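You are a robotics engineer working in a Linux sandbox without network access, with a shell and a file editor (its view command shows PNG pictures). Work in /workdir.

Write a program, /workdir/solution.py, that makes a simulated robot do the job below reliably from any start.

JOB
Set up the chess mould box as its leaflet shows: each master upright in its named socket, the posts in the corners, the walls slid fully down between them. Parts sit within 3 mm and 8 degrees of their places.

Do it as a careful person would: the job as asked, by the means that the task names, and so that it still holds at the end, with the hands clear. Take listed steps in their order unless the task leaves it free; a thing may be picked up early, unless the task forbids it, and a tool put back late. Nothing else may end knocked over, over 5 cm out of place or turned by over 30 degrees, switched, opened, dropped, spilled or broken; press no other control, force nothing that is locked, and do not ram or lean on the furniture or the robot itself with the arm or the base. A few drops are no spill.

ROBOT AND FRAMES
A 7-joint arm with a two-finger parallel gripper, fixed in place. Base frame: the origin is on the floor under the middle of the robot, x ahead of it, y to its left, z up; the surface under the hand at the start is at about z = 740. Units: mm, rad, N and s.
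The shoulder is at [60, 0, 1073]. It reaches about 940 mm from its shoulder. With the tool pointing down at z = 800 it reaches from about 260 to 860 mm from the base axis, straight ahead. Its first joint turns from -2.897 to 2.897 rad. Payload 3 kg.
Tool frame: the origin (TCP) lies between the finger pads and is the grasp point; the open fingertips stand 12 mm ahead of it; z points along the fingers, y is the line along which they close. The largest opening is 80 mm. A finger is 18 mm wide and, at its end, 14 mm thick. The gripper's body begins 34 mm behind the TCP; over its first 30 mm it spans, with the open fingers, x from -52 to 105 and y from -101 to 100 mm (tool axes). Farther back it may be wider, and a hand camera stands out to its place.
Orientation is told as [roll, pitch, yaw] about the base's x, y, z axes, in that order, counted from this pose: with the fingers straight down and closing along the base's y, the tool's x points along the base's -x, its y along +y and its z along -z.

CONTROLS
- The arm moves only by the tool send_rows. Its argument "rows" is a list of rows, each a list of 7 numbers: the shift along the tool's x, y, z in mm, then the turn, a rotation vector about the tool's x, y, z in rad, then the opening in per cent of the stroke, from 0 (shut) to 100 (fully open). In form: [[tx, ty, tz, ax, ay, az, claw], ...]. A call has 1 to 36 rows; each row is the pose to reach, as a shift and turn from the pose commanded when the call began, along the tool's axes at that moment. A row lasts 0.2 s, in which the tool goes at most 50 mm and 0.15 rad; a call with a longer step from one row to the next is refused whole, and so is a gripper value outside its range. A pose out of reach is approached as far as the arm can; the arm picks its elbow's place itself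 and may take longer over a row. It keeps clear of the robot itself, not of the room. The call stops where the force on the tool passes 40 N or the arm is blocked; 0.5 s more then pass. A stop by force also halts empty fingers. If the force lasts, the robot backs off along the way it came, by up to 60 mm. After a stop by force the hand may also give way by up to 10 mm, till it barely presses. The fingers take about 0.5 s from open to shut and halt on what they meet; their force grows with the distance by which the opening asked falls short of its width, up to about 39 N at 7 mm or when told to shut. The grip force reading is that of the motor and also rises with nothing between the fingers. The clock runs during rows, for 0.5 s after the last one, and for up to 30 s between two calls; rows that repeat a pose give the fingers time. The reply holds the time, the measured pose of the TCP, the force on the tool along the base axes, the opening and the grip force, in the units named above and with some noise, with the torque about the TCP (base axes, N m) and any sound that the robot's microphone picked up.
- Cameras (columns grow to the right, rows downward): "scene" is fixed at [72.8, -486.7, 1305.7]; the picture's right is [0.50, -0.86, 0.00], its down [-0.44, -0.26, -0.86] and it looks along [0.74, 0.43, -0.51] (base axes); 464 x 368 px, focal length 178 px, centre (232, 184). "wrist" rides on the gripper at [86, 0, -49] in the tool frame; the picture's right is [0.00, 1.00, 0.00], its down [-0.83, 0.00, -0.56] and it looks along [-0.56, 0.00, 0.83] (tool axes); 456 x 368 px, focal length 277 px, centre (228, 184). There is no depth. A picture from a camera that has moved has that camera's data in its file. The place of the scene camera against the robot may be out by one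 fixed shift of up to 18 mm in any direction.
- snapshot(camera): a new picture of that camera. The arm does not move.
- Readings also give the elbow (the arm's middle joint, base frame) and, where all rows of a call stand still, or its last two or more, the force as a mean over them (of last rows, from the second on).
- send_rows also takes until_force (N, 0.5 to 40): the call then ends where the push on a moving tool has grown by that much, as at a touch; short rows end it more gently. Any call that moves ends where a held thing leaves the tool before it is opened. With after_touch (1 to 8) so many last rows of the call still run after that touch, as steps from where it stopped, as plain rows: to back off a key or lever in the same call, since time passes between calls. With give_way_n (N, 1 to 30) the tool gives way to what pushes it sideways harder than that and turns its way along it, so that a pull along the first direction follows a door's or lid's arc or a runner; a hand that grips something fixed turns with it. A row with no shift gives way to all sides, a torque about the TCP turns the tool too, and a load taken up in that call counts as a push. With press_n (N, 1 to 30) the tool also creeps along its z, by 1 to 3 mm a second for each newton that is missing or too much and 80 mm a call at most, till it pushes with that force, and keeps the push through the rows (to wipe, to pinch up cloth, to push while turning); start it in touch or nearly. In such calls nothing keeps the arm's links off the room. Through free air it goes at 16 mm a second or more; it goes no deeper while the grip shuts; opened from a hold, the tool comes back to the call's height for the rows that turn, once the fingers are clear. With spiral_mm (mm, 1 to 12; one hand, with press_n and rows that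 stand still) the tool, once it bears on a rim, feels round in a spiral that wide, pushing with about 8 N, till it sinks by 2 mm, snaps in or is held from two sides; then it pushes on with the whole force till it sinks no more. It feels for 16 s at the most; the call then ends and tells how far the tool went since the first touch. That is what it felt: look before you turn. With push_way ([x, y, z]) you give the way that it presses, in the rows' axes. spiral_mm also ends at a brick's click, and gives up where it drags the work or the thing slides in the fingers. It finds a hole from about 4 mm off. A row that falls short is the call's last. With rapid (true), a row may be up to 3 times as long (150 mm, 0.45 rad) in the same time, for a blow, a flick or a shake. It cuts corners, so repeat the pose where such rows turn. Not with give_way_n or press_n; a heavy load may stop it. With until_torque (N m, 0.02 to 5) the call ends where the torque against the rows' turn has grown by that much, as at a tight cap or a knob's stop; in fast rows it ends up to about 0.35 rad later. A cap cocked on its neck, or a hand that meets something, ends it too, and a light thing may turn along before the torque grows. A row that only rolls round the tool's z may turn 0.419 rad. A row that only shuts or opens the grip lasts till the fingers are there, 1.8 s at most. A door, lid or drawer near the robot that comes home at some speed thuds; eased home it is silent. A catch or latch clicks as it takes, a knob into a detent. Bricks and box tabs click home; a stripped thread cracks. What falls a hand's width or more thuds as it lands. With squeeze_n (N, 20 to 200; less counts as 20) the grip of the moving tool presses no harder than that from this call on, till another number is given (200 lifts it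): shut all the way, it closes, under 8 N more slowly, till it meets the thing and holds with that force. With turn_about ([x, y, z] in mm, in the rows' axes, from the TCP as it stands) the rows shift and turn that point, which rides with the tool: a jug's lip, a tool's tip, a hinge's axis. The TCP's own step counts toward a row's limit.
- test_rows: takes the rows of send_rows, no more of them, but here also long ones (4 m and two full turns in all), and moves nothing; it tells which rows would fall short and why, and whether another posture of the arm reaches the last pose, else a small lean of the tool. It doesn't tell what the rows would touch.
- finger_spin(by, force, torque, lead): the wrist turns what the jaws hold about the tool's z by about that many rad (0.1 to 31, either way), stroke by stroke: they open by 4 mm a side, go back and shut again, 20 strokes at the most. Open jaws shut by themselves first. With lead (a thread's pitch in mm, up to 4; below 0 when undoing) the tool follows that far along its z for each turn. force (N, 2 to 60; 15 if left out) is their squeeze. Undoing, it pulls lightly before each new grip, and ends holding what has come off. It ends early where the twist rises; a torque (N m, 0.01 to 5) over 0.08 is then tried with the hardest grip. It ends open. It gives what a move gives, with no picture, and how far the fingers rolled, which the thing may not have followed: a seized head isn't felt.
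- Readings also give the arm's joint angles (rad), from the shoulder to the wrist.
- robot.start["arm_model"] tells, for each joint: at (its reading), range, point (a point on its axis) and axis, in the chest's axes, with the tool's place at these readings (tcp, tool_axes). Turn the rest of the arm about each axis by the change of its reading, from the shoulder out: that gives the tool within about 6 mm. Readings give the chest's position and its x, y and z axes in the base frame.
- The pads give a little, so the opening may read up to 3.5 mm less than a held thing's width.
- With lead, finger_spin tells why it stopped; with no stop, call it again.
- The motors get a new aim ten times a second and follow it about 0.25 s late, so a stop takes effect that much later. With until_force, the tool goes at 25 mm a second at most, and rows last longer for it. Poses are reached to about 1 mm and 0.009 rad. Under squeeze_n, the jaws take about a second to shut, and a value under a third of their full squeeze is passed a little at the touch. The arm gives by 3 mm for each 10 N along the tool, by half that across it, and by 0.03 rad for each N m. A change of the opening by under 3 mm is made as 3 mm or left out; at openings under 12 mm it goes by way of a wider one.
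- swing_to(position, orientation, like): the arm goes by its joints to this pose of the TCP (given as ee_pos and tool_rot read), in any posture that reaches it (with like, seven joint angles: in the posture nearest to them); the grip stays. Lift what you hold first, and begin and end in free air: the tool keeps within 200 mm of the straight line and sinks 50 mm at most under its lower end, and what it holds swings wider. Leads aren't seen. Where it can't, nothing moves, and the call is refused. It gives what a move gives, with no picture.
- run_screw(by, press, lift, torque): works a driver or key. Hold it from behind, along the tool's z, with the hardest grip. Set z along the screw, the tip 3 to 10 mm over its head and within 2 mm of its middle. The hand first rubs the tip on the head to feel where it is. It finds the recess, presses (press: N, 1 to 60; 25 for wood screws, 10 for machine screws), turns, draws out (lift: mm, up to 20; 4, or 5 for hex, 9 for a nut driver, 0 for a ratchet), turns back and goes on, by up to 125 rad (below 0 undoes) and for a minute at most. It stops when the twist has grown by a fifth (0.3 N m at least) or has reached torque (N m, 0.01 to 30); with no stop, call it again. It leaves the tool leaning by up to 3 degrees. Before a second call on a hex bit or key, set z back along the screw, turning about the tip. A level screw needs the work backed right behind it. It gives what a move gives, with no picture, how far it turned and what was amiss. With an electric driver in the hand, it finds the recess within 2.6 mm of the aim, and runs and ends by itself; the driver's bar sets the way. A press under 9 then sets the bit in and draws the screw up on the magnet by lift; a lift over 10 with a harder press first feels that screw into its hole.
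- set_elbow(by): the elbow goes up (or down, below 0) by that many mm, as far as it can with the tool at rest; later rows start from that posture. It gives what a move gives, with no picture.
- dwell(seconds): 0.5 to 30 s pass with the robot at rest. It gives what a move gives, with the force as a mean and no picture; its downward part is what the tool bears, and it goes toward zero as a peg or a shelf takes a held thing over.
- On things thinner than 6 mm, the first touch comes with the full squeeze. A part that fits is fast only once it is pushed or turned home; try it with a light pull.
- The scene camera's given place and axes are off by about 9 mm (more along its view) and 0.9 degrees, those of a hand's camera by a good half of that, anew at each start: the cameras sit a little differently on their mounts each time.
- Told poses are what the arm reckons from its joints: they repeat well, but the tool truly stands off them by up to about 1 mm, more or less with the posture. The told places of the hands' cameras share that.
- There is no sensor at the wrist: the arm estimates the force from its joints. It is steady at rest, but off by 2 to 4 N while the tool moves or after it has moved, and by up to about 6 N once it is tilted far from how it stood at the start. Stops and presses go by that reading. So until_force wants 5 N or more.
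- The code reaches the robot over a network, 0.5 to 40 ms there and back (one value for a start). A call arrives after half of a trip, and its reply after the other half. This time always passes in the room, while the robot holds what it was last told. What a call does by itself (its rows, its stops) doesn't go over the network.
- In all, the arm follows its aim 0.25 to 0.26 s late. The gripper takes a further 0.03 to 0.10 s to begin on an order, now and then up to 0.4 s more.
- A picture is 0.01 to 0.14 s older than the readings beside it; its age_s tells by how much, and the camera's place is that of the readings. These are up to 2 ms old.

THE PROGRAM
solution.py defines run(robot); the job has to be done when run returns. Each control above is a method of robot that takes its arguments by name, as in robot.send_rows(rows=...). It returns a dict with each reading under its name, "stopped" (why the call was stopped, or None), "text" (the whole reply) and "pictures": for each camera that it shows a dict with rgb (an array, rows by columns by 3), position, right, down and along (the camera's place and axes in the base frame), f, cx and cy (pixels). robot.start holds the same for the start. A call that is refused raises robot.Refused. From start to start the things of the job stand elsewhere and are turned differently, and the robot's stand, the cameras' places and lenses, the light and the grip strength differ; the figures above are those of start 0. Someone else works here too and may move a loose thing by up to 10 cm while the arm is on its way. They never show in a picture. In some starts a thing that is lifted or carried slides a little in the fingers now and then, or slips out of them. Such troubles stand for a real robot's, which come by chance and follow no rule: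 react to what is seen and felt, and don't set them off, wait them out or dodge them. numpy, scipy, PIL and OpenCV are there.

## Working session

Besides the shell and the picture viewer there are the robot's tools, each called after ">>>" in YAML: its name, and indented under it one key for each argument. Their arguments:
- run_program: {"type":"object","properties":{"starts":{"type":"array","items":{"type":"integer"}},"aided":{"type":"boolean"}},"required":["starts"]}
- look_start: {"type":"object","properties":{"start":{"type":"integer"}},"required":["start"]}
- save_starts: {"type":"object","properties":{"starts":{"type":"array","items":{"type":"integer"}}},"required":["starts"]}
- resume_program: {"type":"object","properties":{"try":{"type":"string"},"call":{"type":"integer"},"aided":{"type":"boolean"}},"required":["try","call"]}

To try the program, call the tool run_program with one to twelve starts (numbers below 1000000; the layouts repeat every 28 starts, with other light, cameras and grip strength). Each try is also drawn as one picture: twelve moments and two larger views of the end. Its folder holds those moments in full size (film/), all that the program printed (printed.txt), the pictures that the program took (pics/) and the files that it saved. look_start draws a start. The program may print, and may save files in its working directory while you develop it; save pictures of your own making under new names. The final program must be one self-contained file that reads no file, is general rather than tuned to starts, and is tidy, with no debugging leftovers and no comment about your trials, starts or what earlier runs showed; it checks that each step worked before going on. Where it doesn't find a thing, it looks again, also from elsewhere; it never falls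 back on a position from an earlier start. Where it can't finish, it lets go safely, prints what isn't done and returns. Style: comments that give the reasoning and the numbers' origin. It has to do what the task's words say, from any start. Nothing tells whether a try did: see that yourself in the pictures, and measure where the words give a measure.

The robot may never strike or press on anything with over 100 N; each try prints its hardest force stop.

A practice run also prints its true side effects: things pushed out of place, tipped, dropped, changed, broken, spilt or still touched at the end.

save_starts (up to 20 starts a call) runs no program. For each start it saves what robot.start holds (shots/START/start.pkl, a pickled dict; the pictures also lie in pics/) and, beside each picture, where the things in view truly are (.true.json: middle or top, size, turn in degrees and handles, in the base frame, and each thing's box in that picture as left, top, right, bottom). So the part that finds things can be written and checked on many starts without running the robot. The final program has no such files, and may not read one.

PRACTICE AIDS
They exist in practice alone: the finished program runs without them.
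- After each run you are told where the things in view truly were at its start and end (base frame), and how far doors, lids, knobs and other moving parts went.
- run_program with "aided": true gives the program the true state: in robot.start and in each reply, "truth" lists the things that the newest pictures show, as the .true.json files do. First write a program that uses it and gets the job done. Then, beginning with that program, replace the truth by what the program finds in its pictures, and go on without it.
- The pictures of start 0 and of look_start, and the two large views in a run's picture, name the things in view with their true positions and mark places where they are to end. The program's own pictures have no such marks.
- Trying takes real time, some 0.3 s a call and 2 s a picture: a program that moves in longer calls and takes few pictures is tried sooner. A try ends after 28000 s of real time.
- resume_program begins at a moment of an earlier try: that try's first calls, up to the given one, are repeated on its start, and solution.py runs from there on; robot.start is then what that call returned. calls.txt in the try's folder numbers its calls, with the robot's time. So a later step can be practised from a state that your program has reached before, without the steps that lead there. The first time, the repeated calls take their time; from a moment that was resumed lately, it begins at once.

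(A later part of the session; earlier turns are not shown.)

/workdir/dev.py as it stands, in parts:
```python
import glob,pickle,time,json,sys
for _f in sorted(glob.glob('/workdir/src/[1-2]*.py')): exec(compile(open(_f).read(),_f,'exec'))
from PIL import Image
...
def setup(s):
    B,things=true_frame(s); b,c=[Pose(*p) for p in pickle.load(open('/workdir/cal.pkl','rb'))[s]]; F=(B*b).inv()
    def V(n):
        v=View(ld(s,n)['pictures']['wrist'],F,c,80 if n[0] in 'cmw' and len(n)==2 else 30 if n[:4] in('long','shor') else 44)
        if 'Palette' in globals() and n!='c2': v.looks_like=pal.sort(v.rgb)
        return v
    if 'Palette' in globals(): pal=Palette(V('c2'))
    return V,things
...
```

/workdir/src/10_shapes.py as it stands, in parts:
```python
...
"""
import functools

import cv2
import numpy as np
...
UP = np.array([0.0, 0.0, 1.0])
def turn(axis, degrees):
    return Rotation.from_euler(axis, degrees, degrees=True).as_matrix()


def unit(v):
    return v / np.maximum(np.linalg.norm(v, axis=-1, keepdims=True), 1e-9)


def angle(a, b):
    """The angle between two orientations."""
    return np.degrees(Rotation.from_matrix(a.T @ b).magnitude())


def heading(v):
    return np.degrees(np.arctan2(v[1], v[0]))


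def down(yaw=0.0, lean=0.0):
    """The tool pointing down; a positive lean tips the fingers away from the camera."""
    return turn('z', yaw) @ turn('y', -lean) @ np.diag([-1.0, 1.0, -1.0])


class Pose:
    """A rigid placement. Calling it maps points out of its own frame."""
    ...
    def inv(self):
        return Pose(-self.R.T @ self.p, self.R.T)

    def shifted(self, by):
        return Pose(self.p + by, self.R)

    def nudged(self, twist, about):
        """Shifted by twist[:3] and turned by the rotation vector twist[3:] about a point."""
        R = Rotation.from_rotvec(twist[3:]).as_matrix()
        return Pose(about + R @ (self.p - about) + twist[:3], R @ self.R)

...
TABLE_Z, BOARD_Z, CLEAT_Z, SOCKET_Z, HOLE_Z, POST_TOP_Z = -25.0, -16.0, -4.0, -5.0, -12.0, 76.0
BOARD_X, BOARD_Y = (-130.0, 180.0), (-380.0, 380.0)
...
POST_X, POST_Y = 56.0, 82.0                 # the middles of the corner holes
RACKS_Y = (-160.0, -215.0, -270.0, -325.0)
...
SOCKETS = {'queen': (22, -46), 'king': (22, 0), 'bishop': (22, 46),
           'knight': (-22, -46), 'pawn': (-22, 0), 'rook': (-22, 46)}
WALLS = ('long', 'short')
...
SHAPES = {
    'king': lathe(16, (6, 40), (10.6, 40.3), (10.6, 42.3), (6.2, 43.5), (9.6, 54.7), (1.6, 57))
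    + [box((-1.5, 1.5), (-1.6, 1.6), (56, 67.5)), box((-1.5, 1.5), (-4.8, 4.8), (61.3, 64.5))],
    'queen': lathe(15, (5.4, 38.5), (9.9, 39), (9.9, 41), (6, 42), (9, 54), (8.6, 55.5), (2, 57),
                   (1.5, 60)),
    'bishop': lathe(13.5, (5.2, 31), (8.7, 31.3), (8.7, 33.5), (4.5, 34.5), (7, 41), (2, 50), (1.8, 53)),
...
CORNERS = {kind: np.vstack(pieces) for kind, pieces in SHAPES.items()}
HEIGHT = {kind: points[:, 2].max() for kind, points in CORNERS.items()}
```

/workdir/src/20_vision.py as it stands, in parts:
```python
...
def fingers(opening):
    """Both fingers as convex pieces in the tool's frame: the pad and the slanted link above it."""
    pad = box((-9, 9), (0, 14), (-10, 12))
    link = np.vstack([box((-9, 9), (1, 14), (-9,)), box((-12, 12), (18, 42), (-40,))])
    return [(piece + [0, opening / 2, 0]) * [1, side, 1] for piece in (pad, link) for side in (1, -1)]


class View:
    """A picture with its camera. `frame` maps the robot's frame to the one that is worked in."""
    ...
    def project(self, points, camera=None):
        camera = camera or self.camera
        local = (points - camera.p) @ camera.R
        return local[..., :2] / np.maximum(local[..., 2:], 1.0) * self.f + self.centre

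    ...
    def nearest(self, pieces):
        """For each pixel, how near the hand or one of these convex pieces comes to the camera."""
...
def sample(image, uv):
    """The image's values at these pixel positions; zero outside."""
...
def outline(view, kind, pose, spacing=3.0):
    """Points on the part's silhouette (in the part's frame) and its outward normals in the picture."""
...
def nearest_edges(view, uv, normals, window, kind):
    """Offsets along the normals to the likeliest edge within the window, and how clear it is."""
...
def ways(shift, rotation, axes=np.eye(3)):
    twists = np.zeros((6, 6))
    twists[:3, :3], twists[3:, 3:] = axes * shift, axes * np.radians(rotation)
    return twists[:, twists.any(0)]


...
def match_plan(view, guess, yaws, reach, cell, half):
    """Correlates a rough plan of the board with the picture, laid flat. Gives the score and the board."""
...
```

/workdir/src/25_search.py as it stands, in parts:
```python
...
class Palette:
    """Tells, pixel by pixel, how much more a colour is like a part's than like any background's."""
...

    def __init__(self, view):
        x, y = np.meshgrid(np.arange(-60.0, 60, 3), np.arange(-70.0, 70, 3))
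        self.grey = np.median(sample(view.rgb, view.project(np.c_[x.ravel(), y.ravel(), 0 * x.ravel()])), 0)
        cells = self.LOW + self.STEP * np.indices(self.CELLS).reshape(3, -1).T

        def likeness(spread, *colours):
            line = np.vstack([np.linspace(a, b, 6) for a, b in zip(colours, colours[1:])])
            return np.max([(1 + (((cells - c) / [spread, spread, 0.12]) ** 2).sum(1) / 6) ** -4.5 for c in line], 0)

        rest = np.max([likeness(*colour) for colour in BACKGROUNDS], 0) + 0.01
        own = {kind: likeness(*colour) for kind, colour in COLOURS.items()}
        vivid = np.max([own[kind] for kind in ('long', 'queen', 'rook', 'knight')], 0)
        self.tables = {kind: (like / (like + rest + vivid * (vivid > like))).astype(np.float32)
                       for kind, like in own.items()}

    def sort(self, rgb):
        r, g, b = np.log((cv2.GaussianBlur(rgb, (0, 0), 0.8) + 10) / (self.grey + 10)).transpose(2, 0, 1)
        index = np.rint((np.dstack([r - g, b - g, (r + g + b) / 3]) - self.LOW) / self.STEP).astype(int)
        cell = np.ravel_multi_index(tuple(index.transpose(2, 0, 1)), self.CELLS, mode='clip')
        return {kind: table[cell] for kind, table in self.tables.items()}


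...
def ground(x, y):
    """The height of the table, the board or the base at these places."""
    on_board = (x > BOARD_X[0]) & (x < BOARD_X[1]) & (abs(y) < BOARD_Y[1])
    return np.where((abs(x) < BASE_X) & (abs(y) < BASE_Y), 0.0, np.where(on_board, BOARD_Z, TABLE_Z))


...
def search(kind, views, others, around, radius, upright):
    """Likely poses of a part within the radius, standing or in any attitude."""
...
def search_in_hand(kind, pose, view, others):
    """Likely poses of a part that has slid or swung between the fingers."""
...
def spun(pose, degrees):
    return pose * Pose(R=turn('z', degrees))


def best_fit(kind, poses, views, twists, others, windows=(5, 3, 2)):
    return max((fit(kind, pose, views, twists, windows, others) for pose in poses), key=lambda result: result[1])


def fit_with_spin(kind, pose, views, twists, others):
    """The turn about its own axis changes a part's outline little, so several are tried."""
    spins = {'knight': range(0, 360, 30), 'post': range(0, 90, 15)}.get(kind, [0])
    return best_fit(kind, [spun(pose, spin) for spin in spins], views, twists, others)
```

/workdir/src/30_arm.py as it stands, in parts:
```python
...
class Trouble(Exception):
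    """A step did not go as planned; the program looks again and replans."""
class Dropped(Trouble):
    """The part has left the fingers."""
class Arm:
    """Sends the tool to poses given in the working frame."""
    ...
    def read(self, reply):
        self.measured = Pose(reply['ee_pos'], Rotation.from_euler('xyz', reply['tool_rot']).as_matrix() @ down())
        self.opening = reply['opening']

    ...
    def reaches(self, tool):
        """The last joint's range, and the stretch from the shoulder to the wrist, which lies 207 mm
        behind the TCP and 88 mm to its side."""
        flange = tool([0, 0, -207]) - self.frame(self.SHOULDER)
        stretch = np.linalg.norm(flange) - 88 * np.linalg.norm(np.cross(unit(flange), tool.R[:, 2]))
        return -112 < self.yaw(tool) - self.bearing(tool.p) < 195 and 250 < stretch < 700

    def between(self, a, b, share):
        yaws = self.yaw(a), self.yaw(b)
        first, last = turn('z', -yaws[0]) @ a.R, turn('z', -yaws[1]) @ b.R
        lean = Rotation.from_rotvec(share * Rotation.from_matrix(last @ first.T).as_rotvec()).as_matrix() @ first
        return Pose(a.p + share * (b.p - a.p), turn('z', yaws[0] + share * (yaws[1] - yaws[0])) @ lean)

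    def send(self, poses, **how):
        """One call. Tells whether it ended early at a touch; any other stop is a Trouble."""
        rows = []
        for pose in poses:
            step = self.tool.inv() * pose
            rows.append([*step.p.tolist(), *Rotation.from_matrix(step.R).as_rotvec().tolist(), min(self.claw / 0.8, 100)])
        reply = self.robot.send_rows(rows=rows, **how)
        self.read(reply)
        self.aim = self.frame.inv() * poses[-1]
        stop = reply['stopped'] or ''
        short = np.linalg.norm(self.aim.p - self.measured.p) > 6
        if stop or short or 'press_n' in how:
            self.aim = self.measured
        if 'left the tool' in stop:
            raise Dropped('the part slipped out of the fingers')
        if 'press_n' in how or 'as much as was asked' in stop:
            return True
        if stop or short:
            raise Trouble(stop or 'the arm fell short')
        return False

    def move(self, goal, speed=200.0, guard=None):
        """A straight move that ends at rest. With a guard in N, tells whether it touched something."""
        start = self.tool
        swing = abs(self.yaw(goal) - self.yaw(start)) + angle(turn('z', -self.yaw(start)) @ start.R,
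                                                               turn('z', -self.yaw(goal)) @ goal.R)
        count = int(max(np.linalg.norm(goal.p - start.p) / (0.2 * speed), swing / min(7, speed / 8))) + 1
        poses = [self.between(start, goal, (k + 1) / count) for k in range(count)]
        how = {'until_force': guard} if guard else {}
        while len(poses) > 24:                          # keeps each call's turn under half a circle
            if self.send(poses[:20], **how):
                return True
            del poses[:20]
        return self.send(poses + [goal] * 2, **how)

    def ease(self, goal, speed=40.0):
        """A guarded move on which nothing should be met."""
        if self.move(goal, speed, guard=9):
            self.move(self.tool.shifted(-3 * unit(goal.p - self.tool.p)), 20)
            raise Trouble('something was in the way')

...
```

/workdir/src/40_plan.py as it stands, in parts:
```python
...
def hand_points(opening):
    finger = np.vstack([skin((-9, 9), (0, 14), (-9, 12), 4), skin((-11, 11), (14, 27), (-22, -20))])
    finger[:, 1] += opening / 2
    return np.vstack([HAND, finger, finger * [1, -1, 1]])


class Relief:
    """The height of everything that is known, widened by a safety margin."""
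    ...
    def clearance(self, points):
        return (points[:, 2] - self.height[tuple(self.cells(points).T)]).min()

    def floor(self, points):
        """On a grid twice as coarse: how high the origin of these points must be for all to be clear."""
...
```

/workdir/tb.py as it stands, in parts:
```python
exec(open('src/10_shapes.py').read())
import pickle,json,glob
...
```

```bash
cd /workdir; python3 - <<'E'
s=open('src/30_arm.py').read()
old=s[s.index("        self.aim = self.frame.inv() * poses[-1]\n"):s.index("    def move(")]
new='''        stop = reply['stopped'] or ''
        if 'lies on the row' in stop:                   # a touch leaves the aim where the tool got to
            row = int(re.search(r'row (\\d+)', stop).group(1))
            a, b = ([self.tool] + poses)[row - 1:row + 1]
            share = (self.frame(self.measured.p) - a.p) @ (b.p - a.p) / max((b.p - a.p) @ (b.p - a.p), 1e-6)
            self.aim = self.frame.inv() * self.between(a, b, np.clip(share, 0, 1))
        else:
            self.aim = self.measured if stop or 'press_n' in how else self.frame.inv() * poses[-1]
        short = np.linalg.norm(self.aim.p - self.measured.p) > 8
        if short:
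            self.aim = self.measured
        if 'left the tool' in stop:
            raise Dropped('the part slipped out of the fingers')
        if 'press_n' in how or 'as much as was asked' in stop:
            return True
        if stop or short:
            raise Trouble(stop or 'the arm fell short')
        return False

'''
s=s.replace(old,new)
open('src/30_arm.py','w').write(s)
s=open('src/10_shapes.py').read()
s=s.replace("import functools\n","import functools\nimport re\n")
open('src/10_shapes.py','w').write(s)
E
cat > src/50_kit.py <<'E'


# ---------------------------------------------------------------- keeping track of the kit

SAFE_Z = 112.0          # at this height the fingertips are 24 mm over the tallest thing, a seated post
FOUND = 0.6             # true fits score 0.65 to 0.95, the best fits to a wrong place about 0.5
ON_GROUND = ways([3, 3, 0], [0, 0, 12])
FREE = ways([3, 3, 2], [6, 6, 12])

# Every part's place on the base, in the leaflet's order. The far ones of a kind go in first.
STEPS = ([(kind, Pose([*xy, SOCKET_Z])) for kind, xy in SOCKETS.items()]
         + [('post', Pose([a * POST_X, b * POST_Y, HOLE_Z])) for a in (1, -1) for b in (-1, 1)]
         + [('long', Pose([a * POST_X, 0, 0], turn('z', 90))) for a in (1, -1)]
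         + [('short', Pose([0, b * POST_Y, 0])) for b in (-1, 1)])


def equivalents(kind, pose):
    """The poses in which the part looks the same."""
    step = {'knight': 360, 'king': 180, 'long': 180, 'short': 180, 'post': 90}.get(kind, 15)
    return [spun(pose, spin) for spin in range(0, 360, step)]


def stood_up(pose):
    """The pose turned about its foot by the least that makes it upright."""
    return Pose(pose.p, Rotation.align_vectors([UP], [pose.R[:, 2]])[0].as_matrix() @ pose.R)


class Part:
    def __init__(self, kind):
        self.kind, self.pose, self.last_seen = kind, None, None

    def at(self, pose):
        if self.kind in WALLS + ('post',) and pose.tilt > 100:      # these look the same upside down
            pose = pose * Pose(HEIGHT[self.kind] * UP, turn('x', 180))
        self.pose, self.last_seen = pose, pose([0, 0, HEIGHT[self.kind] / 2])


class Kit:
    """What is known of the board and its parts, and the looking that keeps it up to date."""

    def __init__(self, robot, arm):
        self.robot, self.arm, self.palette, self.base = robot, arm, None, Pose()
        self.parts = [Part(kind) for kind, _ in STEPS]

    def pieces(self, but=None):
        return [part.pose(piece) for part in self.parts if part.pose and part is not but for piece in SHAPES[part.kind]]

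    def look(self):
        view = self.arm.look()
        if self.palette:
            view.looks_like = self.palette.sort(view.rgb)
        return view

    def rise(self):
        """Takes the empty hand straight up to where it can travel."""
        tool = self.arm.tool
        lack = SAFE_Z - 12 - tool(hand_points(self.arm.opening))[:, 2].min()
        if lack > 1:
            self.arm.move(tool.shifted(lack * UP), 80)

    def travel(self, tool):
        self.rise()
        self.arm.move(tool)

    def stations(self, point, angles, distance):
        """Tool poses from which the camera is trained on the point, one for each (yaw, roll) that allows it."""
        relief, found = Relief([], 10), []
        for yaw, roll in angles:
            for stretch, lean in ((1, 0), (1, 12), (1.2, 12), (1.2, 22), (1.5, 25)):
                R = turn('z', yaw) @ turn('x', roll) @ down(0, lean)
                tool = Pose(point - R @ MOUNT([0, 0, distance * stretch]), R)
                hand = tool(hand_points(80))
                if self.arm.reaches(tool) and relief.clearance(hand) > 0 and hand[:, 2].min() > SAFE_Z - 14:
                    found.append(tool)
                    break
        return found

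    def views_of(self, point, angles=((0, 0), (70, 0), (-70, 0)), distance=320):
        views = []
        for tool in self.stations(np.array(point, float), angles, distance):
            self.travel(tool)
            views.append(self.look())
        return views

    def find_board(self):
        """Finds the board roughly with the scene camera, then exactly with the hand's, which this calibrates."""
        arm = self.arm
        arm.frame, arm.correction, self.base = Pose(), Pose(), Pose()
        for bearing in (None, 0, 50, -50):
            # The base's top is 25 mm over the table, and the task puts that at about 740 mm.
            guess = Pose([550, 0, 740 - TABLE_Z])
            if bearing is None:
                view = View(self.robot.snapshot(camera='scene')['pictures']['scene'])
            else:                                       # the hand's own camera, from high up
                arm.move(Pose(turn('z', bearing) @ [400, 0, 1200], down(bearing)))
                view = arm.look()
            score, board = match_plan(view, guess, range(-90, 91, 5), 700, 7, (160, 410))
            if score > 0.4:
                arm.frame = board.inv()
                if self.calibrate():
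                    return
                arm.frame = Pose()
        raise Trouble('the mould base was not found')

    def calibrate(self):
        arm = self.arm
        for view in self.views_of([0, 0, 0], [(0, 0)], 420):
            _, board = match_plan(view, Pose(), range(-8, 9, 2), 70, 4, (160, 250))
            arm.frame = board.inv() * arm.frame
        # Turning the hand shows the camera's sideways offset, rolling it the offset along the tool, and
        # plain shifts to the board's two ends show its twist.
        close = self.views_of([0, 0, 0], [(80, 0), (0, 25), (0, -25), (-80, 0)], 260)
        far = self.views_of([0, -200, 0], [(0, 0)], 330) + self.views_of([0, 200, 0], [(0, 0)], 330)
        result = calibrate(close, close + far, Pose())
        if result:
            base, arm.correction = result
            self.palette = self.palette or Palette(close[0], base)
            arm.frame = base.inv() * arm.frame
        return bool(result)

    def check_base(self, view, but=None):
        """Refits the base, which has some play in its cleats. Tells whether it is still there."""
        base, share = fit('base', self.base, [view], ways([1, 1, 0], [0, 0, 0.2]), (5, 3, 2), self.pieces(but) + (
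            [] if but is None else [but.pose(piece) for piece in SHAPES[but.kind]]), np.zeros(3))
        if share > 0.4:
            self.base = base
        return share > 0.4

    def sees(self, part, views):
        """How many of the views show most of the part, were it where it is thought to be."""
        points, others = part.pose(SKINS[part.kind]), self.pieces(part)
        return sum(np.mean(sample(view.nearest(others), view.project(points)) > view.depth(points).clip(1)) > 0.6
                   for view in views)

    def refit(self, part, views, twists=None):
        """Fits a part near its known pose. Tells whether it is there."""
        if twists is None:
            twists = FREE if part.pose.tilt > 5 or part.kind in WALLS else ON_GROUND
        pose, share = fit(part.kind, part.pose, views, twists, (6, 4, 2, 2), self.pieces(part))
        if share > FOUND:
            part.at(pose)
        return share > FOUND

    def settle(self, part, pose, views):
        """Fits a likely pose closely: on its foot if it is about upright, and freely otherwise."""
        others = self.pieces(part)
        pose, share = fit_with_spin(part.kind, pose, views, FREE, others)
        if pose.tilt < 9 and part.kind not in WALLS:
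            seats = [goal.p[2] for kind, goal in STEPS if kind == part.kind and np.linalg.norm((goal.p - pose.p)[:2]) < 2.5]
            foot = stood_up(Pose([*pose.p[:2], min(seats + [ground(*pose.p[:2])])], pose.R))
            standing = fit_with_spin(part.kind, foot, views, ON_GROUND, others)
            if standing[1] > share - 0.06:
                return standing
        return pose, share

    def seek(self, part, views, around, radius):
        """Searches the pictures for a part whose place is not known."""
        best = None, FOUND
        for upright in (True, False):
            for pose in search(part.kind, views, self.pieces(part), around, radius, upright):
                pose, share = fit(part.kind, pose, views, FREE, (5, 3), self.pieces(part))
                if share > 0.7 * best[1]:
                    best = max(best, self.settle(part, pose, views), key=lambda result: result[1])
            if best[1] > 0.72:
                break
        if best[0]:
            part.at(best[0])

    def survey(self, around, kinds=SHAPES):
        """Looks at a place from three sides, checks the parts known there and searches it for missing ones."""
        views = self.views_of([*around[:2], 10])
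        for part in self.parts:
            if part.pose and self.sees(part, views) > 1 and not self.refit(part, views):
                part.pose = None
        for kind in ('queen', 'bishop', 'rook', 'knight', 'king', 'pawn', 'post', 'short', 'long'):
            for part in self.parts:
                if part.kind == kind and kind in kinds and not part.pose:
                    self.seek(part, views, around, 170)
                    if not part.pose:
                        break
        return views

    def take_stock(self):
        """The first look at all parts: the walls in the racks, the others wherever they stand."""
        views = self.views_of([0, np.mean(RACKS_Y), 15], [(-70, 0), (0, 0)], 330)
        for y in RACKS_Y:
            fits = [(*fit(kind, Pose([0, y, BOARD_Z]), views, ways([4, 1, 0], [3, 0, 1]), (9, 6, 3, 2)), kind) for kind in WALLS]
            pose, share, kind = max(fits, key=lambda result: result[1])
            for part in [part for part in self.parts if part.kind == kind and not part.pose][:share > FOUND]:
                part.at(pose)
        views = self.survey([0, 235], list(SOCKETS) + ['post'])
        for part in self.parts:                         # with all known, those that overlap come apart
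            if part.pose and part.kind in ('post', 'knight'):
                part.at(self.settle(part, part.pose, views)[0])
        self.find_missing()

    def find_missing(self):
        """Looks for lost parts where they were last seen, then all over the board and round it."""
        places = [part.last_seen for part in self.parts if not part.pose and part.last_seen is not None]
        places += [(x, y) for x in (20, -170) for y in (0, 230, -230, 420, -420)]
        for place in places:
            if not all(part.pose for part in self.parts):
                self.survey(place)

    def recover(self, around):
        """After a mishap: is the board where it was, and where is everything now?"""
        views = self.views_of([0, 0, 0], [(0, 0)])
        if not self.check_base(views[0]) or np.linalg.norm(self.base.p) > 3:
            self.find_board()
        self.survey(around)
        self.find_missing()

    def placed(self, kind, goal):
        """The part that is in this place, if any."""
        for part in self.parts:
            if part.kind == kind and part.pose and np.linalg.norm(part.pose.p - self.base(goal.p)) < 2.8:
                if min(angle(part.pose.R, same.R) for same in equivalents(kind, goal)) < 8 or (
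                        part.pose.tilt < 5 and kind in SOCKETS and kind != 'knight'):
                    return part
        return None
E
python3 - <<'E'
s=open('/workdir/src/25_search.py').read()
s=s.replace("def __init__(self, view):\n        x, y","def __init__(self, view, base):\n        x, y").replace("view.project(np.c_[x.ravel(), y.ravel(), 0 * x.ravel()])","view.project(base(np.c_[x.ravel(), y.ravel(), 0 * x.ravel()]))")
open('/workdir/src/25_search.py','w').write(s)
s=open('/workdir/dev.py').read()
s=s.replace("Palette(V('c2'))","Palette(V('c2'),Pose())").replace("src/[1-2]*.py","src/[1-8]*.py")
open('/workdir/dev.py','w').write(s)
E
cat > src/60_job.py <<'E'


# ---------------------------------------------------------------------------- handling

# How high over its foot each part is taken, and its width there. The masters are taken where the
# pads bridge collar and head, the knight by the flats of its head.
GRIP_HEIGHT = {'queen': 47, 'king': 48, 'bishop': 36, 'knight': 38, 'pawn': 35, 'rook': 39, 'post': 64}
WIDTH = {'queen': 19, 'king': 20, 'bishop': 16.5, 'knight': 10, 'pawn': 14.5, 'rook': 20.5, 'post': 20,
         'long': 5, 'short': 5}
# For walls: lean, offset toward the camera, and height. A lean gives the reach for the far racks.
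WALL_GRIPS = ((0, 0, 56), (10, 0, 62), (15, 5, 66), (20, 10, 68), (22, 20, 68), (26, 20, 68))


def grips(part):
    """Tool poses in which the part can be taken, the best first."""
    kind, pose = part.kind, part.pose
    if kind in WALLS and pose.tilt < 35:
        pose = stood_up(pose) if pose.tilt < 8 else pose
        for lean, offset, height in WALL_GRIPS:
            for side in equivalents(kind, pose):
                # 47 mm from the wall's end, the camera sees that end's whole height.
                yield side * Pose([47 - offset - CORNERS[kind][:, 0].max(), 0, height], down(0, lean))
    elif pose.tilt < 35:
        spins = {'post': range(0, 360, 90), 'knight': (90, 270)}.get(kind, np.arange(0, 360, 15) - heading(pose.R[:, 0]))
        for lean in (0, 12, 22):
            tools = [spun(pose, spin) * Pose(GRIP_HEIGHT[kind] * UP, down(0, lean)) for spin in spins]
            yield from sorted(tools, key=lambda tool: angle(tool.R, down()))


def squared(kind, hold):
    """The part's pose in the tool's frame once the flat pads have centred it and lined it up."""
    across = np.array([0.0, 1.0, 0.0])
    if kind in SOCKETS and kind != 'knight':
        normal = unit(across - (across @ hold.R[:, 2]) * hold.R[:, 2])
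    else:
        normal = max(np.hstack([hold.R, -hold.R]).T, key=lambda axis: axis @ across)
    hold = Pose(R=Rotation.align_vectors([across], [normal])[0].as_matrix()) * hold
    return hold.shifted(-hold([0, 0, HEIGHT[kind] / 2])[1] * across)


class Job:
    def __init__(self, robot):
        self.arm = Arm(robot)
        self.kit = Kit(robot, self.arm)
        self.part = self.hold = None            # the part in the fingers, and its pose in the tool's frame
        self.sure = True                        # whether it is still held as it was taken

    def allows(self, relief, tool, opening):
        return self.arm.reaches(tool) and relief.clearance(tool(hand_points(opening))) > 0

    def destination(self, kind, goal, hold, relief):
        """The way of putting the part in its place that suits the hand best; None if there is none."""
        options = [(target, target * hold.inv()) for target in equivalents(kind, goal)]
        options = [(angle(tool.R, down(-90 * (kind == 'long'))), target) for target, tool in options
                   if tool.tilt > 150 and self.allows(relief, tool, WIDTH[kind] + 8)]
        return min(options, key=lambda option: option[0])[1] if options else None

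    def choose_grip(self, part, goal):
        """A grip and an opening: one that can take the part all the way, or else any."""
        relief, second = Relief(self.kit.pieces(part), 2), None
        for room in (22, 10):
            for tool in grips(part):
                if self.allows(relief, tool, WIDTH[part.kind] + room):
                    second = second or (tool, WIDTH[part.kind] + room)
                    if self.destination(part.kind, goal, tool.inv() * part.pose, relief):
                        return tool, WIDTH[part.kind] + room
        return second

    def pick(self, part, goal):
        arm, kit = self.arm, self.kit
        for _ in range(3):                      # look from above, until that changes nothing
            grip = self.choose_grip(part, goal)
            if not grip:
                raise Trouble(f'there is no way to grip the {part.kind}')
            tool, opening = grip
            above = tool.shifted((SAFE_Z - 12 - tool(hand_points(opening))[:, 2].min()) * UP)
            if np.linalg.norm(above.p - arm.tool.p) < 4 and angle(above.R, arm.tool.R) < 8 and arm.claw == opening:
                break
            kit.rise()
            arm.claw = opening
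            kit.travel(above)
            if not kit.refit(part, [kit.look()], self.single_view_ways(part)):
                part.pose = None
                raise Trouble(f'the {part.kind} is not where it was')
        arm.move(above)
        arm.ease(tool)
        before, view = part.pose, kit.look()
        if not kit.refit(part, [view], self.single_view_ways(part)) or np.linalg.norm(part.pose.p - before.p) > 4:
            part.pose = None
            raise Trouble(f'the {part.kind} is not between the fingers')
        if part.kind == 'king':
            part.at(spin_of_cross(part.pose, view))
        self.part, self.hold, self.sure = part, squared(part.kind, view.tool.inv() * part.pose), True
        arm.grip(0)
        if abs(arm.opening - WIDTH[part.kind]) > 3:
            self.let_go()
            raise Trouble(f'the grip on the {part.kind} is {arm.opening} mm wide')

    @staticmethod
    def single_view_ways(part):
        """One picture gives no depth, so the part is kept on the ground."""
        return ways([2, 2, 0], [3 * (part.kind in WALLS), 0, 3], part.pose.R if part.pose.tilt < 35 else np.eye(3))

    def check_hold(self):
        """Looks at the held part. Gives the picture if it sits as before; otherwise finds its new pose."""
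        part, view = self.part, self.kit.look()
        if self.arm.opening < 2:
            raise Dropped('the fingers are empty')
        others, expected = self.kit.pieces(part), view.tool * self.hold
        pose, share = fit(part.kind, expected, [view], ways([1, 0.4, 1], [0.3, 1, 0.3], view.tool.R), (8, 4, 2, 2), others, view.tool.p)
        foot = CORNERS[part.kind][CORNERS[part.kind][:, 2] < 1]
        moved = np.linalg.norm(pose(foot) - expected(foot), axis=1).max()
        part.at(expected)
        if share > 0.5 and moved < 2:
            return view
        twists = ways([3, 0.4, 3], [0.3, 4, 0.3], view.tool.R)
        pose, share = best_fit(part.kind, [pose] + search_in_hand(part.kind, expected, view, others), [view], twists, others)
        print(f'the {part.kind} has moved in the fingers')
        self.hold, self.sure = view.tool.inv() * pose, False
        part.at(pose)
        return None

    def carry(self, target):
        """Takes the part to just over this pose, looking at it on the way. Gives the last picture,
        or None if the part has moved in the fingers."""
        arm = self.arm
        points = np.vstack([hand_points(arm.opening), self.hold(SKINS[self.part.kind])])
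        view, unseen = None, np.inf
        route = Relief(self.kit.pieces(self.part), 6).route(arm, points, arm.tool, target * self.hold.inv())
        for corner in route:
            start, length = arm.tool, np.linalg.norm(corner.p - arm.tool.p)
            if length < 2 and angle(start.R, corner.R) < 1 and corner is not route[-1]:
                continue
            legs = int(length / 70) + 1
            for leg in range(legs):
                arm.ease(arm.between(start, corner, (leg + 1) / legs))
                unseen += length / legs + angle(start.R, corner.R)
                if unseen > 35 or corner is route[-1]:
                    view, unseen = self.check_hold(), 0
                    if not view:
                        return None
        return view

    def lower(self, tool, beyond):
        """Goes down to this pose and a little beyond, until the part bears. Gives the height that was left."""
        self.arm.move(tool.shifted(-beyond * UP), 15, guard=7)
        return self.arm.frame(self.arm.measured.p)[2] - tool.p[2]

    def let_go(self):
        part, self.part = self.part, None
        part.at(self.arm.tool * self.hold)
        self.arm.grip(min(max(self.arm.opening, WIDTH[part.kind]) + 8, 80))
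        return part

    def seat(self, target):
        """Puts a master into its socket or a post into its hole."""
        arm, kit = self.arm, self.kit
        view = self.carry(Pose([*target.p[:2], 6], target.R))
        if not view:
            return
        if not kit.check_base(view, self.part):
            raise Trouble('the base is not where it was')
        tool = kit.base * target * self.hold.inv()
        arm.ease(tool.shifted((3 - target.p[2]) * UP))
        if self.lower(tool, 3) > 2.5:           # it stands on the rim
            arm.send([arm.tool] * 30, press_n=10, spiral_mm=3)
            if arm.tool.p[2] - tool.p[2] > 2.5:
                self.sure = False
                raise Trouble(f'the {self.part.kind} does not go in')
        self.finish(target)

    def finish(self, target):
        """Lets go, backs off and looks whether the part stays in its place."""
        part = self.let_go()
        part.at(self.kit.base * target)
        self.kit.rise()
        view = self.kit.look()
        if not self.kit.refit(part, [view], self.single_view_ways(part)) or not self.kit.placed(part.kind, target):
            part.pose = None
            raise Trouble(f'the {part.kind} is not in its place')

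    def slide_in(self, slot):
        """Raises a wall outside its two posts, brings it over them and slides it down their slots."""
        arm, kit, half = self.arm, self.kit, CORNERS[self.part.kind][:, 0].max()
        out = unit(slot.p * [1, 1, 0])
        if not self.carry(slot.shifted(36 * out + 3 * UP)):
            return
        # Leaning in by 6 degrees, a wall that slips here comes to rest against the posts.
        leaning = Rotation.from_rotvec(np.radians(6) * np.cross(out, UP)).as_matrix() @ slot.R
        for height in (5, 45, POST_TOP_Z + 6):
            away = 15.5 + (POST_TOP_Z - height) * np.tan(np.radians(6))
            arm.ease(Pose(slot.p + away * out + height * UP, leaning) * self.hold.inv())
            if not self.check_hold():
                return
        near = np.sign((self.hold.R.T @ [1, 0, 0])[0])          # the end that the camera sees

        def entering(along, depth, raised):
            """The tool with the wall's near corner this deep in its slot and the far one raised."""
            corner = np.array([near * half, 0, 0])
            wall = Pose().nudged([near * along, 0, POST_TOP_Z - depth, 0, near * raised / (2 * half), 0], corner)
            return kit.base * slot * wall * self.hold.inv()

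        arm.ease(entering(-2, -3, 8))
        view = self.check_hold()
        if not view:
            return
        if not kit.check_base(view, self.part):
            raise Trouble('the base is not where it was')
        for along, depth, raised in ((-2, -3, 8), (-2, 4, 8), (1.5, 4, 8), (1.5, 5, 0), (0, 6, 0)):
            arm.ease(entering(along, depth, raised), 15)
        if not self.check_hold():
            return
        arm.move(entering(0, POST_TOP_Z - 5, 0), 25, guard=9)
        if self.lower(entering(0, POST_TOP_Z, 0), 3) > 2.5:
            self.sure = False
            raise Trouble('the wall does not go down')
        self.finish(slot)

    def free_spot(self, R, hold):
        """The nearest bare place on the board where the held part can rest in this attitude."""
        kind = self.part.kind
        relief, body = Relief(self.kit.pieces(self.part), 14), SKINS[kind] @ R.T
        rest = Pose([0, 0, BOARD_Z - body[:, 2].min()], R)
        hand = (rest * hold.inv())(hand_points(WIDTH[kind] + 8))
        i, j = np.nonzero(relief.floor(np.vstack([rest(SKINS[kind]), hand])) <= 0.1)
        places = np.c_[relief.CORNER + 2 * relief.CELL * np.c_[i, j], 0 * i]
        low, high = np.array([BOARD_X, BOARD_Y]).T + [[8], [-8]]
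        places = places[((places[:, :2] + body.min(0)[:2] > low) & (places[:, :2] + body.max(0)[:2] < high)).all(1)]
        for place in places[np.argsort(np.linalg.norm(places - self.part.pose.p, axis=1))][::3]:
            if self.arm.reaches(rest.shifted(place) * hold.inv()):
                return rest.shifted(place)
        return None

    def set_down(self, goal):
        """Stands the part on the board so that it can be gripped anew."""
        upright = stood_up(self.part.pose)
        attitudes = [spun(upright, spin).R for spin in (0, 30, -30, 60, -60, 90, -90, 135, -135, 180)]
        if self.part.kind == 'knight':
            attitudes.sort(key=lambda R: angle(R, goal.R))
        spot = next(filter(None, (self.free_spot(R, self.hold) for R in attitudes)), None)
        if not spot:
            raise Trouble('there is no room to put the part down')
        if self.carry(spot.shifted(6 * UP)):
            tool = spot * self.hold.inv()
            self.lower(tool, min(15, tool(hand_points(20))[:, 2].min() - BOARD_Z - 1))
            part = self.let_go()
            part.at(spot)
            self.kit.rise()
            self.kit.survey(spot.p)

    def deliver(self, goal):
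        """Brings the held part to its place or, failing that, puts it down again."""
        for _ in range(8):
            if not self.part:
                return
            kind = self.part.kind
            target = self.sure and self.destination(kind, goal, self.hold, Relief(self.kit.pieces(self.part), 2))
            try:
                if not target:
                    self.set_down(goal)
                elif kind in WALLS:
                    self.slide_in(target)
                else:
                    self.seat(target)
            except Trouble as trouble:
                if isinstance(trouble, Dropped) or not self.part:
                    raise
                print(f'{trouble}; putting the {kind} down')
                self.sure = False
                self.check_hold()
        if self.part:
            raise Trouble('the part could not be put down in a good place')

    def abandon(self):
        """Frees the hand after a mishap, lowering first whatever it may still hold."""
        if self.part:
            if self.arm.opening > 2:
                self.lower(self.arm.tool, self.arm.tool(hand_points(20))[:, 2].min() - BOARD_Z)
            part = self.let_go()
            part.pose = None
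        self.kit.rise()

    def open_steps(self):
        return [(kind, goal) for kind, goal in STEPS if not self.kit.placed(kind, goal)]

    def advance(self):
        """Works on the first step that is not done."""
        kind, goal = self.open_steps()[0]
        in_place = [self.kit.placed(*step) for step in STEPS]
        loose = [part for part in self.kit.parts if part.kind == kind and part.pose and part not in in_place]
        if not loose:
            raise Trouble(f'the {kind} is missing')
        loose.sort(key=lambda part: np.linalg.norm(part.pose.p))
        part = next((part for part in loose if self.choose_grip(part, goal)), loose[0])
        self.pick(part, goal)
        self.deliver(goal)

    def work(self):
        self.kit.find_board()
        self.kit.take_stock()
        for _ in range(40):
            try:
                if not self.open_steps():
                    self.kit.survey([0, 0])
                    if not self.open_steps():
                        return
                self.advance()
            except Trouble as trouble:
                print(f'{trouble}; looking again')
                where = self.arm.tool.p
                self.abandon()
                self.kit.recover(where)


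def run(robot):
    job = Job(robot)
    try:
        job.work()
    except (Trouble, robot.Refused) as trouble:
        print(f'giving up: {trouble}')
        job.abandon()
    job.kit.rise()
    left = [kind for kind, _ in job.open_steps()]
    print('not done: ' + ', '.join(left) if left else 'the mould box is set up')
E
cat >> src/25_search.py <<'E'


def spin_of_cross(pose, view):
    """The king turned so that the arms of its cross lie on the edges in a close picture."""
    def agreement(pose):
        points, normals = outline(view, 'king', pose, 1.0)
        arms = points[:, 2] > 60
        offset, merit = nearest_edges(view, view.project(pose(points[arms])), normals[arms], 4, 'king')
        return np.mean(merit * np.exp(-offset ** 2 / 4))
    return max((spun(pose, spin) for spin in range(0, 180, 3)), key=agreement)
E
cat > debug.py <<'E'


# ---- practice harness (never part of the final program)
import builtins, pickle, time, traceback, os
_log=open('log.txt','w'); _S={'n':0,'calls':0,'truth':None,'t':0}
def print(*a,**k): builtins.print('[%d c%d p%d]'%(_S['t'],_S['calls'],_S['n']),*a,**k,file=_log,flush=True)
np.set_printoptions(suppress=True,precision=1,linewidth=170)
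class _Robot:
    def __init__(s,r): s.r=r; s.start=r.start; s.Refused=r.Refused
    def __getattr__(s,name):
        def call(**k):
            l=getattr(s.r,name)(**k); _S['calls']+=1; _S['t']=l.get('time_s',_S['t'])
            if name=='snapshot': _S['n']+=1; _S['truth']=l.get('truth'); _S['pic']=l['pictures']
            else:
                _S['last']=l
                if l.get('stopped'): print('      stop:',l['stopped'][:75],l['contact_force'],l['opening'])
            return l
        return call
def _fmt(p): return '%s y%.1f t%.1f'%(p.p,heading(p.R[:,0]),p.tilt) if p else 'None'
def _true(kind,pose):
    if not _S['truth']: return ''
    arm=_S['job'].arm; c=pose([0,0,HEIGHT[kind]/2]); T=[t for t in _S['truth'] if kind in t['name']]
    if not T: return ' (unlisted)'
    t=min(T,key=lambda t:np.linalg.norm(arm.frame(t['centre'])-c))
    return ' (true-est %s y%d t%s)'%(arm.frame(t['centre'])-c,(t['yaw']+heading(arm.frame.R[:,0])+(0 if kind in WALLS else 90)-heading(pose.R[:,0])+180)%360-180,t['tilt'])
_look=Kit.look
def look(self):
    v=_look(self); j=_S['job']; P=lambda p:p and (p.p,p.R)
    pickle.dump(dict(pic=_S['pic']['wrist'],frame=P(self.arm.frame),corr=P(self.arm.correction),opening=self.arm.opening,grey=self.palette and self.palette.grey,base=P(self.base),
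        parts=[(p.kind,P(p.pose)) for p in self.parts],held=j.part and self.parts.index(j.part),hold=P(j.hold),truth=_S['truth'],aim=P(self.arm.tool),calls=_S['calls']),open('p%03d.pkl'%_S['n'],'wb'))
    return v
Kit.look=look
_fit=fit
def fit(kind,pose,views,*a,**k):
    r=_fit(kind,pose,views,*a,**k); _S['fit']=(kind,pose,r); return r
def _wrap(cls,name,before=None,after=None):
    f=getattr(cls,name)
    def g(self,*a,**k):
        if before: before(self,*a,**k)
        r=f(self,*a,**k)
        if after: after(self,r,*a,**k)
        return r
    setattr(cls,name,g)
def _lastfit():
    k,p0,(p,q)=_S['fit']; return 'q%.2f d%s'%(q,p.p-p0.p)
_wrap(Job,'pick',lambda s,p,g:print('PICK',p.kind,_fmt(p.pose)),lambda s,r,p,g:print('   gripped',s.arm.opening,'yaw %.0f tilt %.0f'%(s.arm.yaw(s.arm.tool),180-s.arm.tool.tilt),_lastfit(),_true(p.kind,p.pose)))
_wrap(Job,'check_hold',None,lambda s,r:print('   hold',bool(r),_lastfit(),'at',s.part.pose.p.round(),_true(s.part.kind,s.part.pose)))
_wrap(Job,'lower',None,lambda s,r,*a:print('   lower left %.1f'%r))
_wrap(Job,'finish',None,lambda s,r,t:print('   DONE',_S['fit'][0],_lastfit(),_true(_S['fit'][0],_S['fit'][2][0])))
_wrap(Job,'set_down',lambda s,g:print('SETDOWN',_fmt(s.part.pose)))
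_wrap(Kit,'check_base',None,lambda s,r,*a:print('   base',_lastfit(),_fmt(s.base)))
_wrap(Kit,'calibrate',None,lambda s,r:print('calibrated',r,_fmt(s.arm.frame.inv()),s.arm.correction.p))
_wrap(Kit,'seek',None,lambda s,r,p,*a:print('   seek',p.kind,_fmt(p.pose),_true(p.kind,p.pose) if p.pose else ''))
_wrap(Kit,'survey',lambda s,a,*k:print('SURVEY',np.round(a)))
_init=Job.__init__
def init(self,robot): _init(self,robot); _S['job']=self
Job.__init__=init
_run=run
def run(robot):
    t=time.time()
    try: _run(_Robot(robot))
    except Exception: print(traceback.format_exc()); raise
    print('real %.0f s, cpu %.0f s'%(time.time()-t,time.process_time()))
    for p in _S['job'].kit.parts: print('END',p.kind,_fmt(p.pose))
E
cat > build.sh <<'E'
#!/bin/bash
# ./build.sh [extra files]: final = src only; practice = src + debug.py
cd /workdir; cat src/[1-8]*.py "$@" > solution.py; python3 -m py_compile solution.py
E
chmod +x build.sh; ./build.sh debug.py
```

```text
(no output)
```

>>> run_program:
  starts: [14]
  aided: true

```text
start 14: the program ran to its end; ended at 1007 s after 562 calls; force stops 0; side effects: none; picture: runs/013_start14/film.png
truly, at the start (base frame, mm): blue bishop master middle [660.0, 90.0, 775.0], turned -90.0 degrees; white king master middle [662.0, 142.0, 782.0], turned 71.0 degrees; red queen master middle [651.0, 12.0, 779.0], turned -64.0 degrees; green rook master middle [585.0, 90.0, 771.0], turned -90.0 degrees; grey pawn master middle [585.0, 25.0, 768.0], turned -90.0 degrees; yellow knight master middle [585.0, 155.0, 774.0], turned -90.0 degrees; slotted corner post middle [745.0, 15.0, 793.0], turned -90.0 degrees; slotted corner post middle [745.0, 70.0, 793.0], turned -90.0 degrees; slotted corner post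 middle [745.0, 125.0, 793.0], turned -90.0 degrees; slotted corner post middle [745.0, 180.0, 793.0], turned -90.0 degrees; long mould wall middle [660.0, -460.0, 788.0], turned 0.0 degrees; long mould wall middle [660.0, -405.0, 788.0], turned 0.0 degrees; short mould wall middle [660.0, -350.0, 788.0], turned 0.0 degrees; short mould wall middle [660.0, -295.0, 788.0], turned 0.0 degrees
truly, at the end (base frame, mm): blue bishop master middle [683.0, -89.0, 786.0], turned -118.0 degrees; white king master middle [683.0, -135.0, 793.0], turned 47.0 degrees; red queen master middle [683.0, -181.0, 790.0], turned -59.0 degrees; green rook master middle [638.0, -89.0, 782.0], turned -97.0 degrees; grey pawn master middle [639.0, -135.0, 779.0], turned -96.0 degrees; yellow knight master middle [639.0, -181.0, 785.0], turned -90.0 degrees; slotted corner post middle [745.0, 15.0, 793.0], turned -90.0 degrees; slotted corner post middle [745.0, 70.0, 793.0], turned -90.0 degrees; slotted corner post middle [745.0, 125.0, 793.0], turned -90.0 degrees; slotted corner post middle [745.0, 180.0, 793.0], turned -90.0 degrees; long mould wall middle [660.0, -460.0, 788.0], turned 0.0 degrees; long mould wall middle [660.0, -405.0, 788.0], turned 0.0 degrees; short mould wall middle [660.0, -350.0, 788.0], turned 0.0 degrees; short mould wall middle [660.0, -295.0, 788.0], turned 0.0 degrees; mould base middle [660.0, -135.0, 757.0], turned -90.0 degrees; chess mould parts board middle [685.0, -135.0, 750.0], turned -90.0 degrees
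```

```bash
cd /workdir; grep -v 'seek' runs/013_start14/log.txt | head -75 | cut -c1-190; tail -18 runs/013_start14/log.txt | head -4
```

```text
[25 c15 p8] calibrated True [ 659.8 -135.3  765. ] y-0.1 t0.0 [3.8 3.7 0.5]
[31 c19 p10] SURVEY [  0 235]
[43 c25 p13] PICK queen [ -9.4 147.2 -16. ] y-94.7 t0.0
[61 c31 p15]    gripped 18.9 yaw 0 tilt 0 q0.72 d[-0.8 -0.1  0. ]  (true-est [0.9 0.5 0.1] y121 t0)
[63 c33 p16]    hold True q0.79 d[0.5 0.1 0.2] at [-10. 146.   6.]  (true-est [ 0.7  0.9 -0.2] y121 t0)
[68 c36 p17]    hold True q0.82 d[-0.   0.3  0.7] at [-2. 81.  6.]  (true-est [0.6 0.8 0.2] y121 t0)
[71 c38 p18]    hold True q0.81 d[-0.   0.2  0.8] at [10. 17.  6.]  (true-est [ 0.9  0.2 -0.1] y121 t0)
[75 c40 p19]    hold True q0.79 d[0.  0.2 0.6] at [ 22. -47.   6.]  (true-est [ 0.3  1.  -0.3] y121 t0)
[75 c40 p19]    base q0.66 d[-0.2  0.1  0. ] [-0.2  0.1  0. ] y0.1 t0.0
[78 c42 p19]    lower left 0.0
[81 c45 p20]    DONE queen q0.78 d[ 0.8 -0.4  0. ]  (true-est [0.6 0.6 0. ] y121 t0)
[81 c45 p20] PICK king [  1.8 277.3 -16. ] y9.6 t0.0
[91 c51 p22]    gripped 19.6 yaw 0 tilt 0 q0.73 d[-0.2 -0.   0. ]  (true-est [ 0.6  0.1 -0.6] y135 t0)
[93 c53 p23]    hold True q0.75 d[ 0.7  0.  -0.6] at [  1. 277.   6.]  (true-est [0.2 0.4 0.1] y136 t0)
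[96 c55 p24]    hold True q0.76 d[ 0.6  0.1 -0.5] at [ 39. 248.   6.]  (true-est [ 0.5  0.5 -0.7] y136 t0)
[100 c57 p25]    hold True q0.76 d[ 0.6  0.1 -0.5] at [ 35. 186.   6.]  (true-est [0.4 0.7 0.1] y136 t0)
[103 c59 p26]    hold True q0.81 d[ 0.6  0.1 -0.4] at [ 29. 123.   6.]  (true-est [ 0.7  1.1 -0.5] y136 t0)
[107 c61 p27]    hold True q0.79 d[ 0.3  0.1 -0.4] at [24. 62.  6.]  (true-est [ 0.6  0.1 -0.7] y136 t0)
[110 c63 p28]    hold True q0.77 d[ 0.3  0.2 -0.4] at [19. -0.  6.]  (true-est [ 0.7  0.7 -0.8] y136 t0)
[112 c65 p29]    hold True q0.78 d[ 0.4 -0.1 -0.5] at [22. -0.  6.]  (true-est [ 1.3  0.7 -0.9] y136 t0)
[112 c65 p29]    base q0.98 d[-0.2  0.2  0. ] [-0.4  0.4  0. ] y0.1 t0.0
[115 c67 p29]       stop: stopped in row 6: the force on the tool changed by as much as was asked; th [-0.6, 0.7, 1.4] 19.6
[115 c67 p29]    lower left 0.1
[119 c70 p30]    DONE king q0.85 d[ 1.  0. -0.]  (true-est [ 0.6 -0.  -0.7] y137 t0)
[119 c70 p30] PICK bishop [ -0.2 225.4 -16. ] y177.2 t0.0
[128 c76 p32]    gripped 16.6 yaw -0 tilt 0 q0.78 d[-0.2  0.2  0. ]  (true-est [ 0.4  0.1 -0.4] y-178 t0)
[130 c78 p33]    hold True q0.86 d[ 0.5  0.1 -0.2] at [  0. 225.   9.]  (true-est [0.5 0.7 0.2] y-178 t0)
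[134 c80 p34]    hold True q0.87 d[ 0.6  0.1 -0.3] at [  0. 161.   9.]  (true-est [0.6 0.6 0.7] y-178 t0)
[137 c82 p35]    hold True q0.83 d[0.2 0.1 0. ] at [ 1. 96.  9.]  (true-est [0.5 0.3 0.6] y-178 t0)
[143 c85 p36]    hold True q0.86 d[0.1 0.1 0.4] at [23. 46.  9.]  (true-est [0.5 0.5 0.5] y-178 t0)
[143 c85 p36]    base q0.90 d[ 0.1 -0.2  0. ] [-0.3  0.1  0. ] y0.1 t0.0
[146 c87 p36]    lower left -0.2
[149 c90 p37]    DONE bishop q0.85 d[ 1.2 -0.  -0. ]  (true-est [ 0.3  0.2 -0.4] y-177 t0)
[149 c90 p37] PICK knight [-75.1 290.3 -16. ] y0.0 t0.0
[166 c99 p40]    gripped 10.0 yaw 89 tilt 0 q0.69 d[ 0.2 -0.2  0. ]  (true-est [-0.2  0.4  0.1] y1 t0)
[168 c101 p41]    hold True q0.67 d[ 0.1  0.3 -0.2] at [-75. 290.   9.]  (true-est [ 0.5  0.2 -0.1] y0 t0)
[172 c104 p42]    hold True q0.64 d[ 0.1  0.4 -0.3] at [-46. 252.   9.]  (true-est [-0.3  0.7  0.1] y0 t0)
[175 c106 p43]    hold True q0.67 d[ 0.1  0.3 -0.2] at [-16. 215.   9.]  (true-est [0.1 0.9 0.3] y0 t0)
[179 c108 p44]    hold True q0.65 d[ 0.1  0.3 -0.3] at [-18. 150.   9.]  (true-est [ 0.6  0.  -0.2] y0 t0)
[182 c110 p45]    hold True q0.62 d[-0.  -0.   0.1] at [-18.  85.   9.]  (true-est [0.5 0.4 0.3] y0 t0)
[186 c112 p46]    hold True q0.57 d[-0.2  0.  -0.1] at [-20.  19.   9.]  (true-est [ 0.3  0.8 -0.4] y0 t0)
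[189 c114 p47]    hold True q0.57 d[-0.2  0.3 -0.4] at [-21. -46.   9.]  (true-est [0.6 0.1 0. ] y0 t0)
[189 c114 p47]    base q0.91 d[ 0.3 -0.4  0. ] [ 0.  -0.2  0. ] y0.0 t0.0
[192 c116 p47]    lower left -0.1
[195 c119 p48]    DONE knight q0.86 d[0.7 1.1 0. ]  (true-est [ 0.6 -0.6  0. ] y0 t0)
[195 c119 p48] PICK pawn [-75.1 160.1 -16. ] y80.0 t0.0
[206 c125 p50]    gripped 14.4 yaw 0 tilt 0 q0.80 d[-0.6  0.1  0. ]  (true-est [ 0.3  0.1 -0.5] y-80 t0)
[208 c127 p51]    hold True q0.76 d[-0.1  0.1  0.1] at [-76. 160.   9.]  (true-est [0.9 0.5 0.5] y-80 t0)
[213 c130 p52]    hold True q0.71 d[-0.5  0.1  0.7] at [-58. 107.   9.]  (true-est [0.3 0.5 0.4] y-81 t0)
[216 c132 p53]    hold True q0.71 d[-0.6  0.2  0.8] at [-40.  53.   9.]  (true-est [0.6 1.  0.2] y-81 t0)
[220 c134 p54]    hold True q0.64 d[-0.6  0.2  0.8] at [-22.   0.   9.]  (true-est [-0.1  1.1  0.7] y-81 t0)
[220 c134 p54]    base q0.92 d[-0.5  0.2  0. ] [-0.4 -0.1  0. ] y0.1 t0.0
[223 c136 p54]    lower left 0.1
[226 c139 p55]    DONE pawn q0.85 d[ 2. -0.  0.]  (true-est [-0.3  0.4 -0.6] y-79 t0)
[226 c139 p55] PICK rook [-75.2 225.  -16. ] y-172.7 t0.0
[235 c145 p57]    gripped 20.0 yaw 0 tilt 0 q0.71 d[-0.5 -0.3  0. ]  (true-est [ 0.5  0.5 -0.1] y173 t0)
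[237 c147 p58]    hold True q0.71 d[-0.3 -0.2  0.5] at [-76. 225.   9.]  (true-est [ 0.5  0.8 -0.2] y173 t0)
[242 c150 p59]    hold True q0.81 d[ 0.9 -0.2 -0.8] at [-58. 165.   9.]  (true-est [0.3 0.6 0.7] y173 t0)
[246 c152 p60]    hold True q0.75 d[ 0.2 -0.4  0.1] at [-39. 105.   9.]  (true-est [0.4 0.1 0.9] y173 t0)
[249 c154 p61]    hold True q0.71 d[-0.9  0.   1.3] at [-22.  46.   9.]  (true-est [-0.2  0.3  0.7] y173 t0)
[249 c154 p61]    base q0.92 d[-0.  -0.1  0. ] [-0.5 -0.1  0. ] y-0.0 t0.0
[252 c156 p61]    lower left -0.0
[255 c159 p62]    DONE rook q0.69 d[ 1.6  0.2 -0. ]  (true-est [-1.   0.2 -0.2] y172 t0)
[255 c159 p62] PICK post [ 84.8 150.3 -16. ] y89.6 t0.0
[259 c161 p63] the post is not where it was; looking again
[262 c163 p64]    base q0.90 d[0.1 0.  0. ] [-0.3 -0.1  0. ] y-0.0 t0.0
[262 c163 p64] SURVEY [ 85. 150. 112.]
[273 c169 p67] PICK post [ 84.8 150.5 -16. ] y-88.9 t0.0
[283 c174 p69] the post is not where it was; looking again
[286 c176 p70]    base q0.90 d[0.2 0.1 0. ] [-0.2 -0.1  0. ] y-0.0 t0.0
[286 c176 p70] SURVEY [ 85. 151. 112.]
[297 c182 p73] PICK post [ 84.7 150.5 -16. ] y-179.6 t0.0
[306 c187 p75] the post is not where it was; looking again
[310 c189 p76]    base q0.89 d[0.1 0.2 0. ] [-0.1  0.2  0. ] y-0.0 t0.0
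[310 c189 p76] SURVEY [ 85. 151. 112.]
[996 c556 p250] SURVEY [ 85. 151. 112.]
[1007 c562 p253]    seek post [ 84.7 150.5 -16. ] y90.1 t0.0  (true-est [ 0.3 -0.1  0.1] y-89 t0)
[1007 c562 p253] not done: post, post, post, post, long, long, short, short
[1007 c562 p253] real 635 s, cpu 43 s
```

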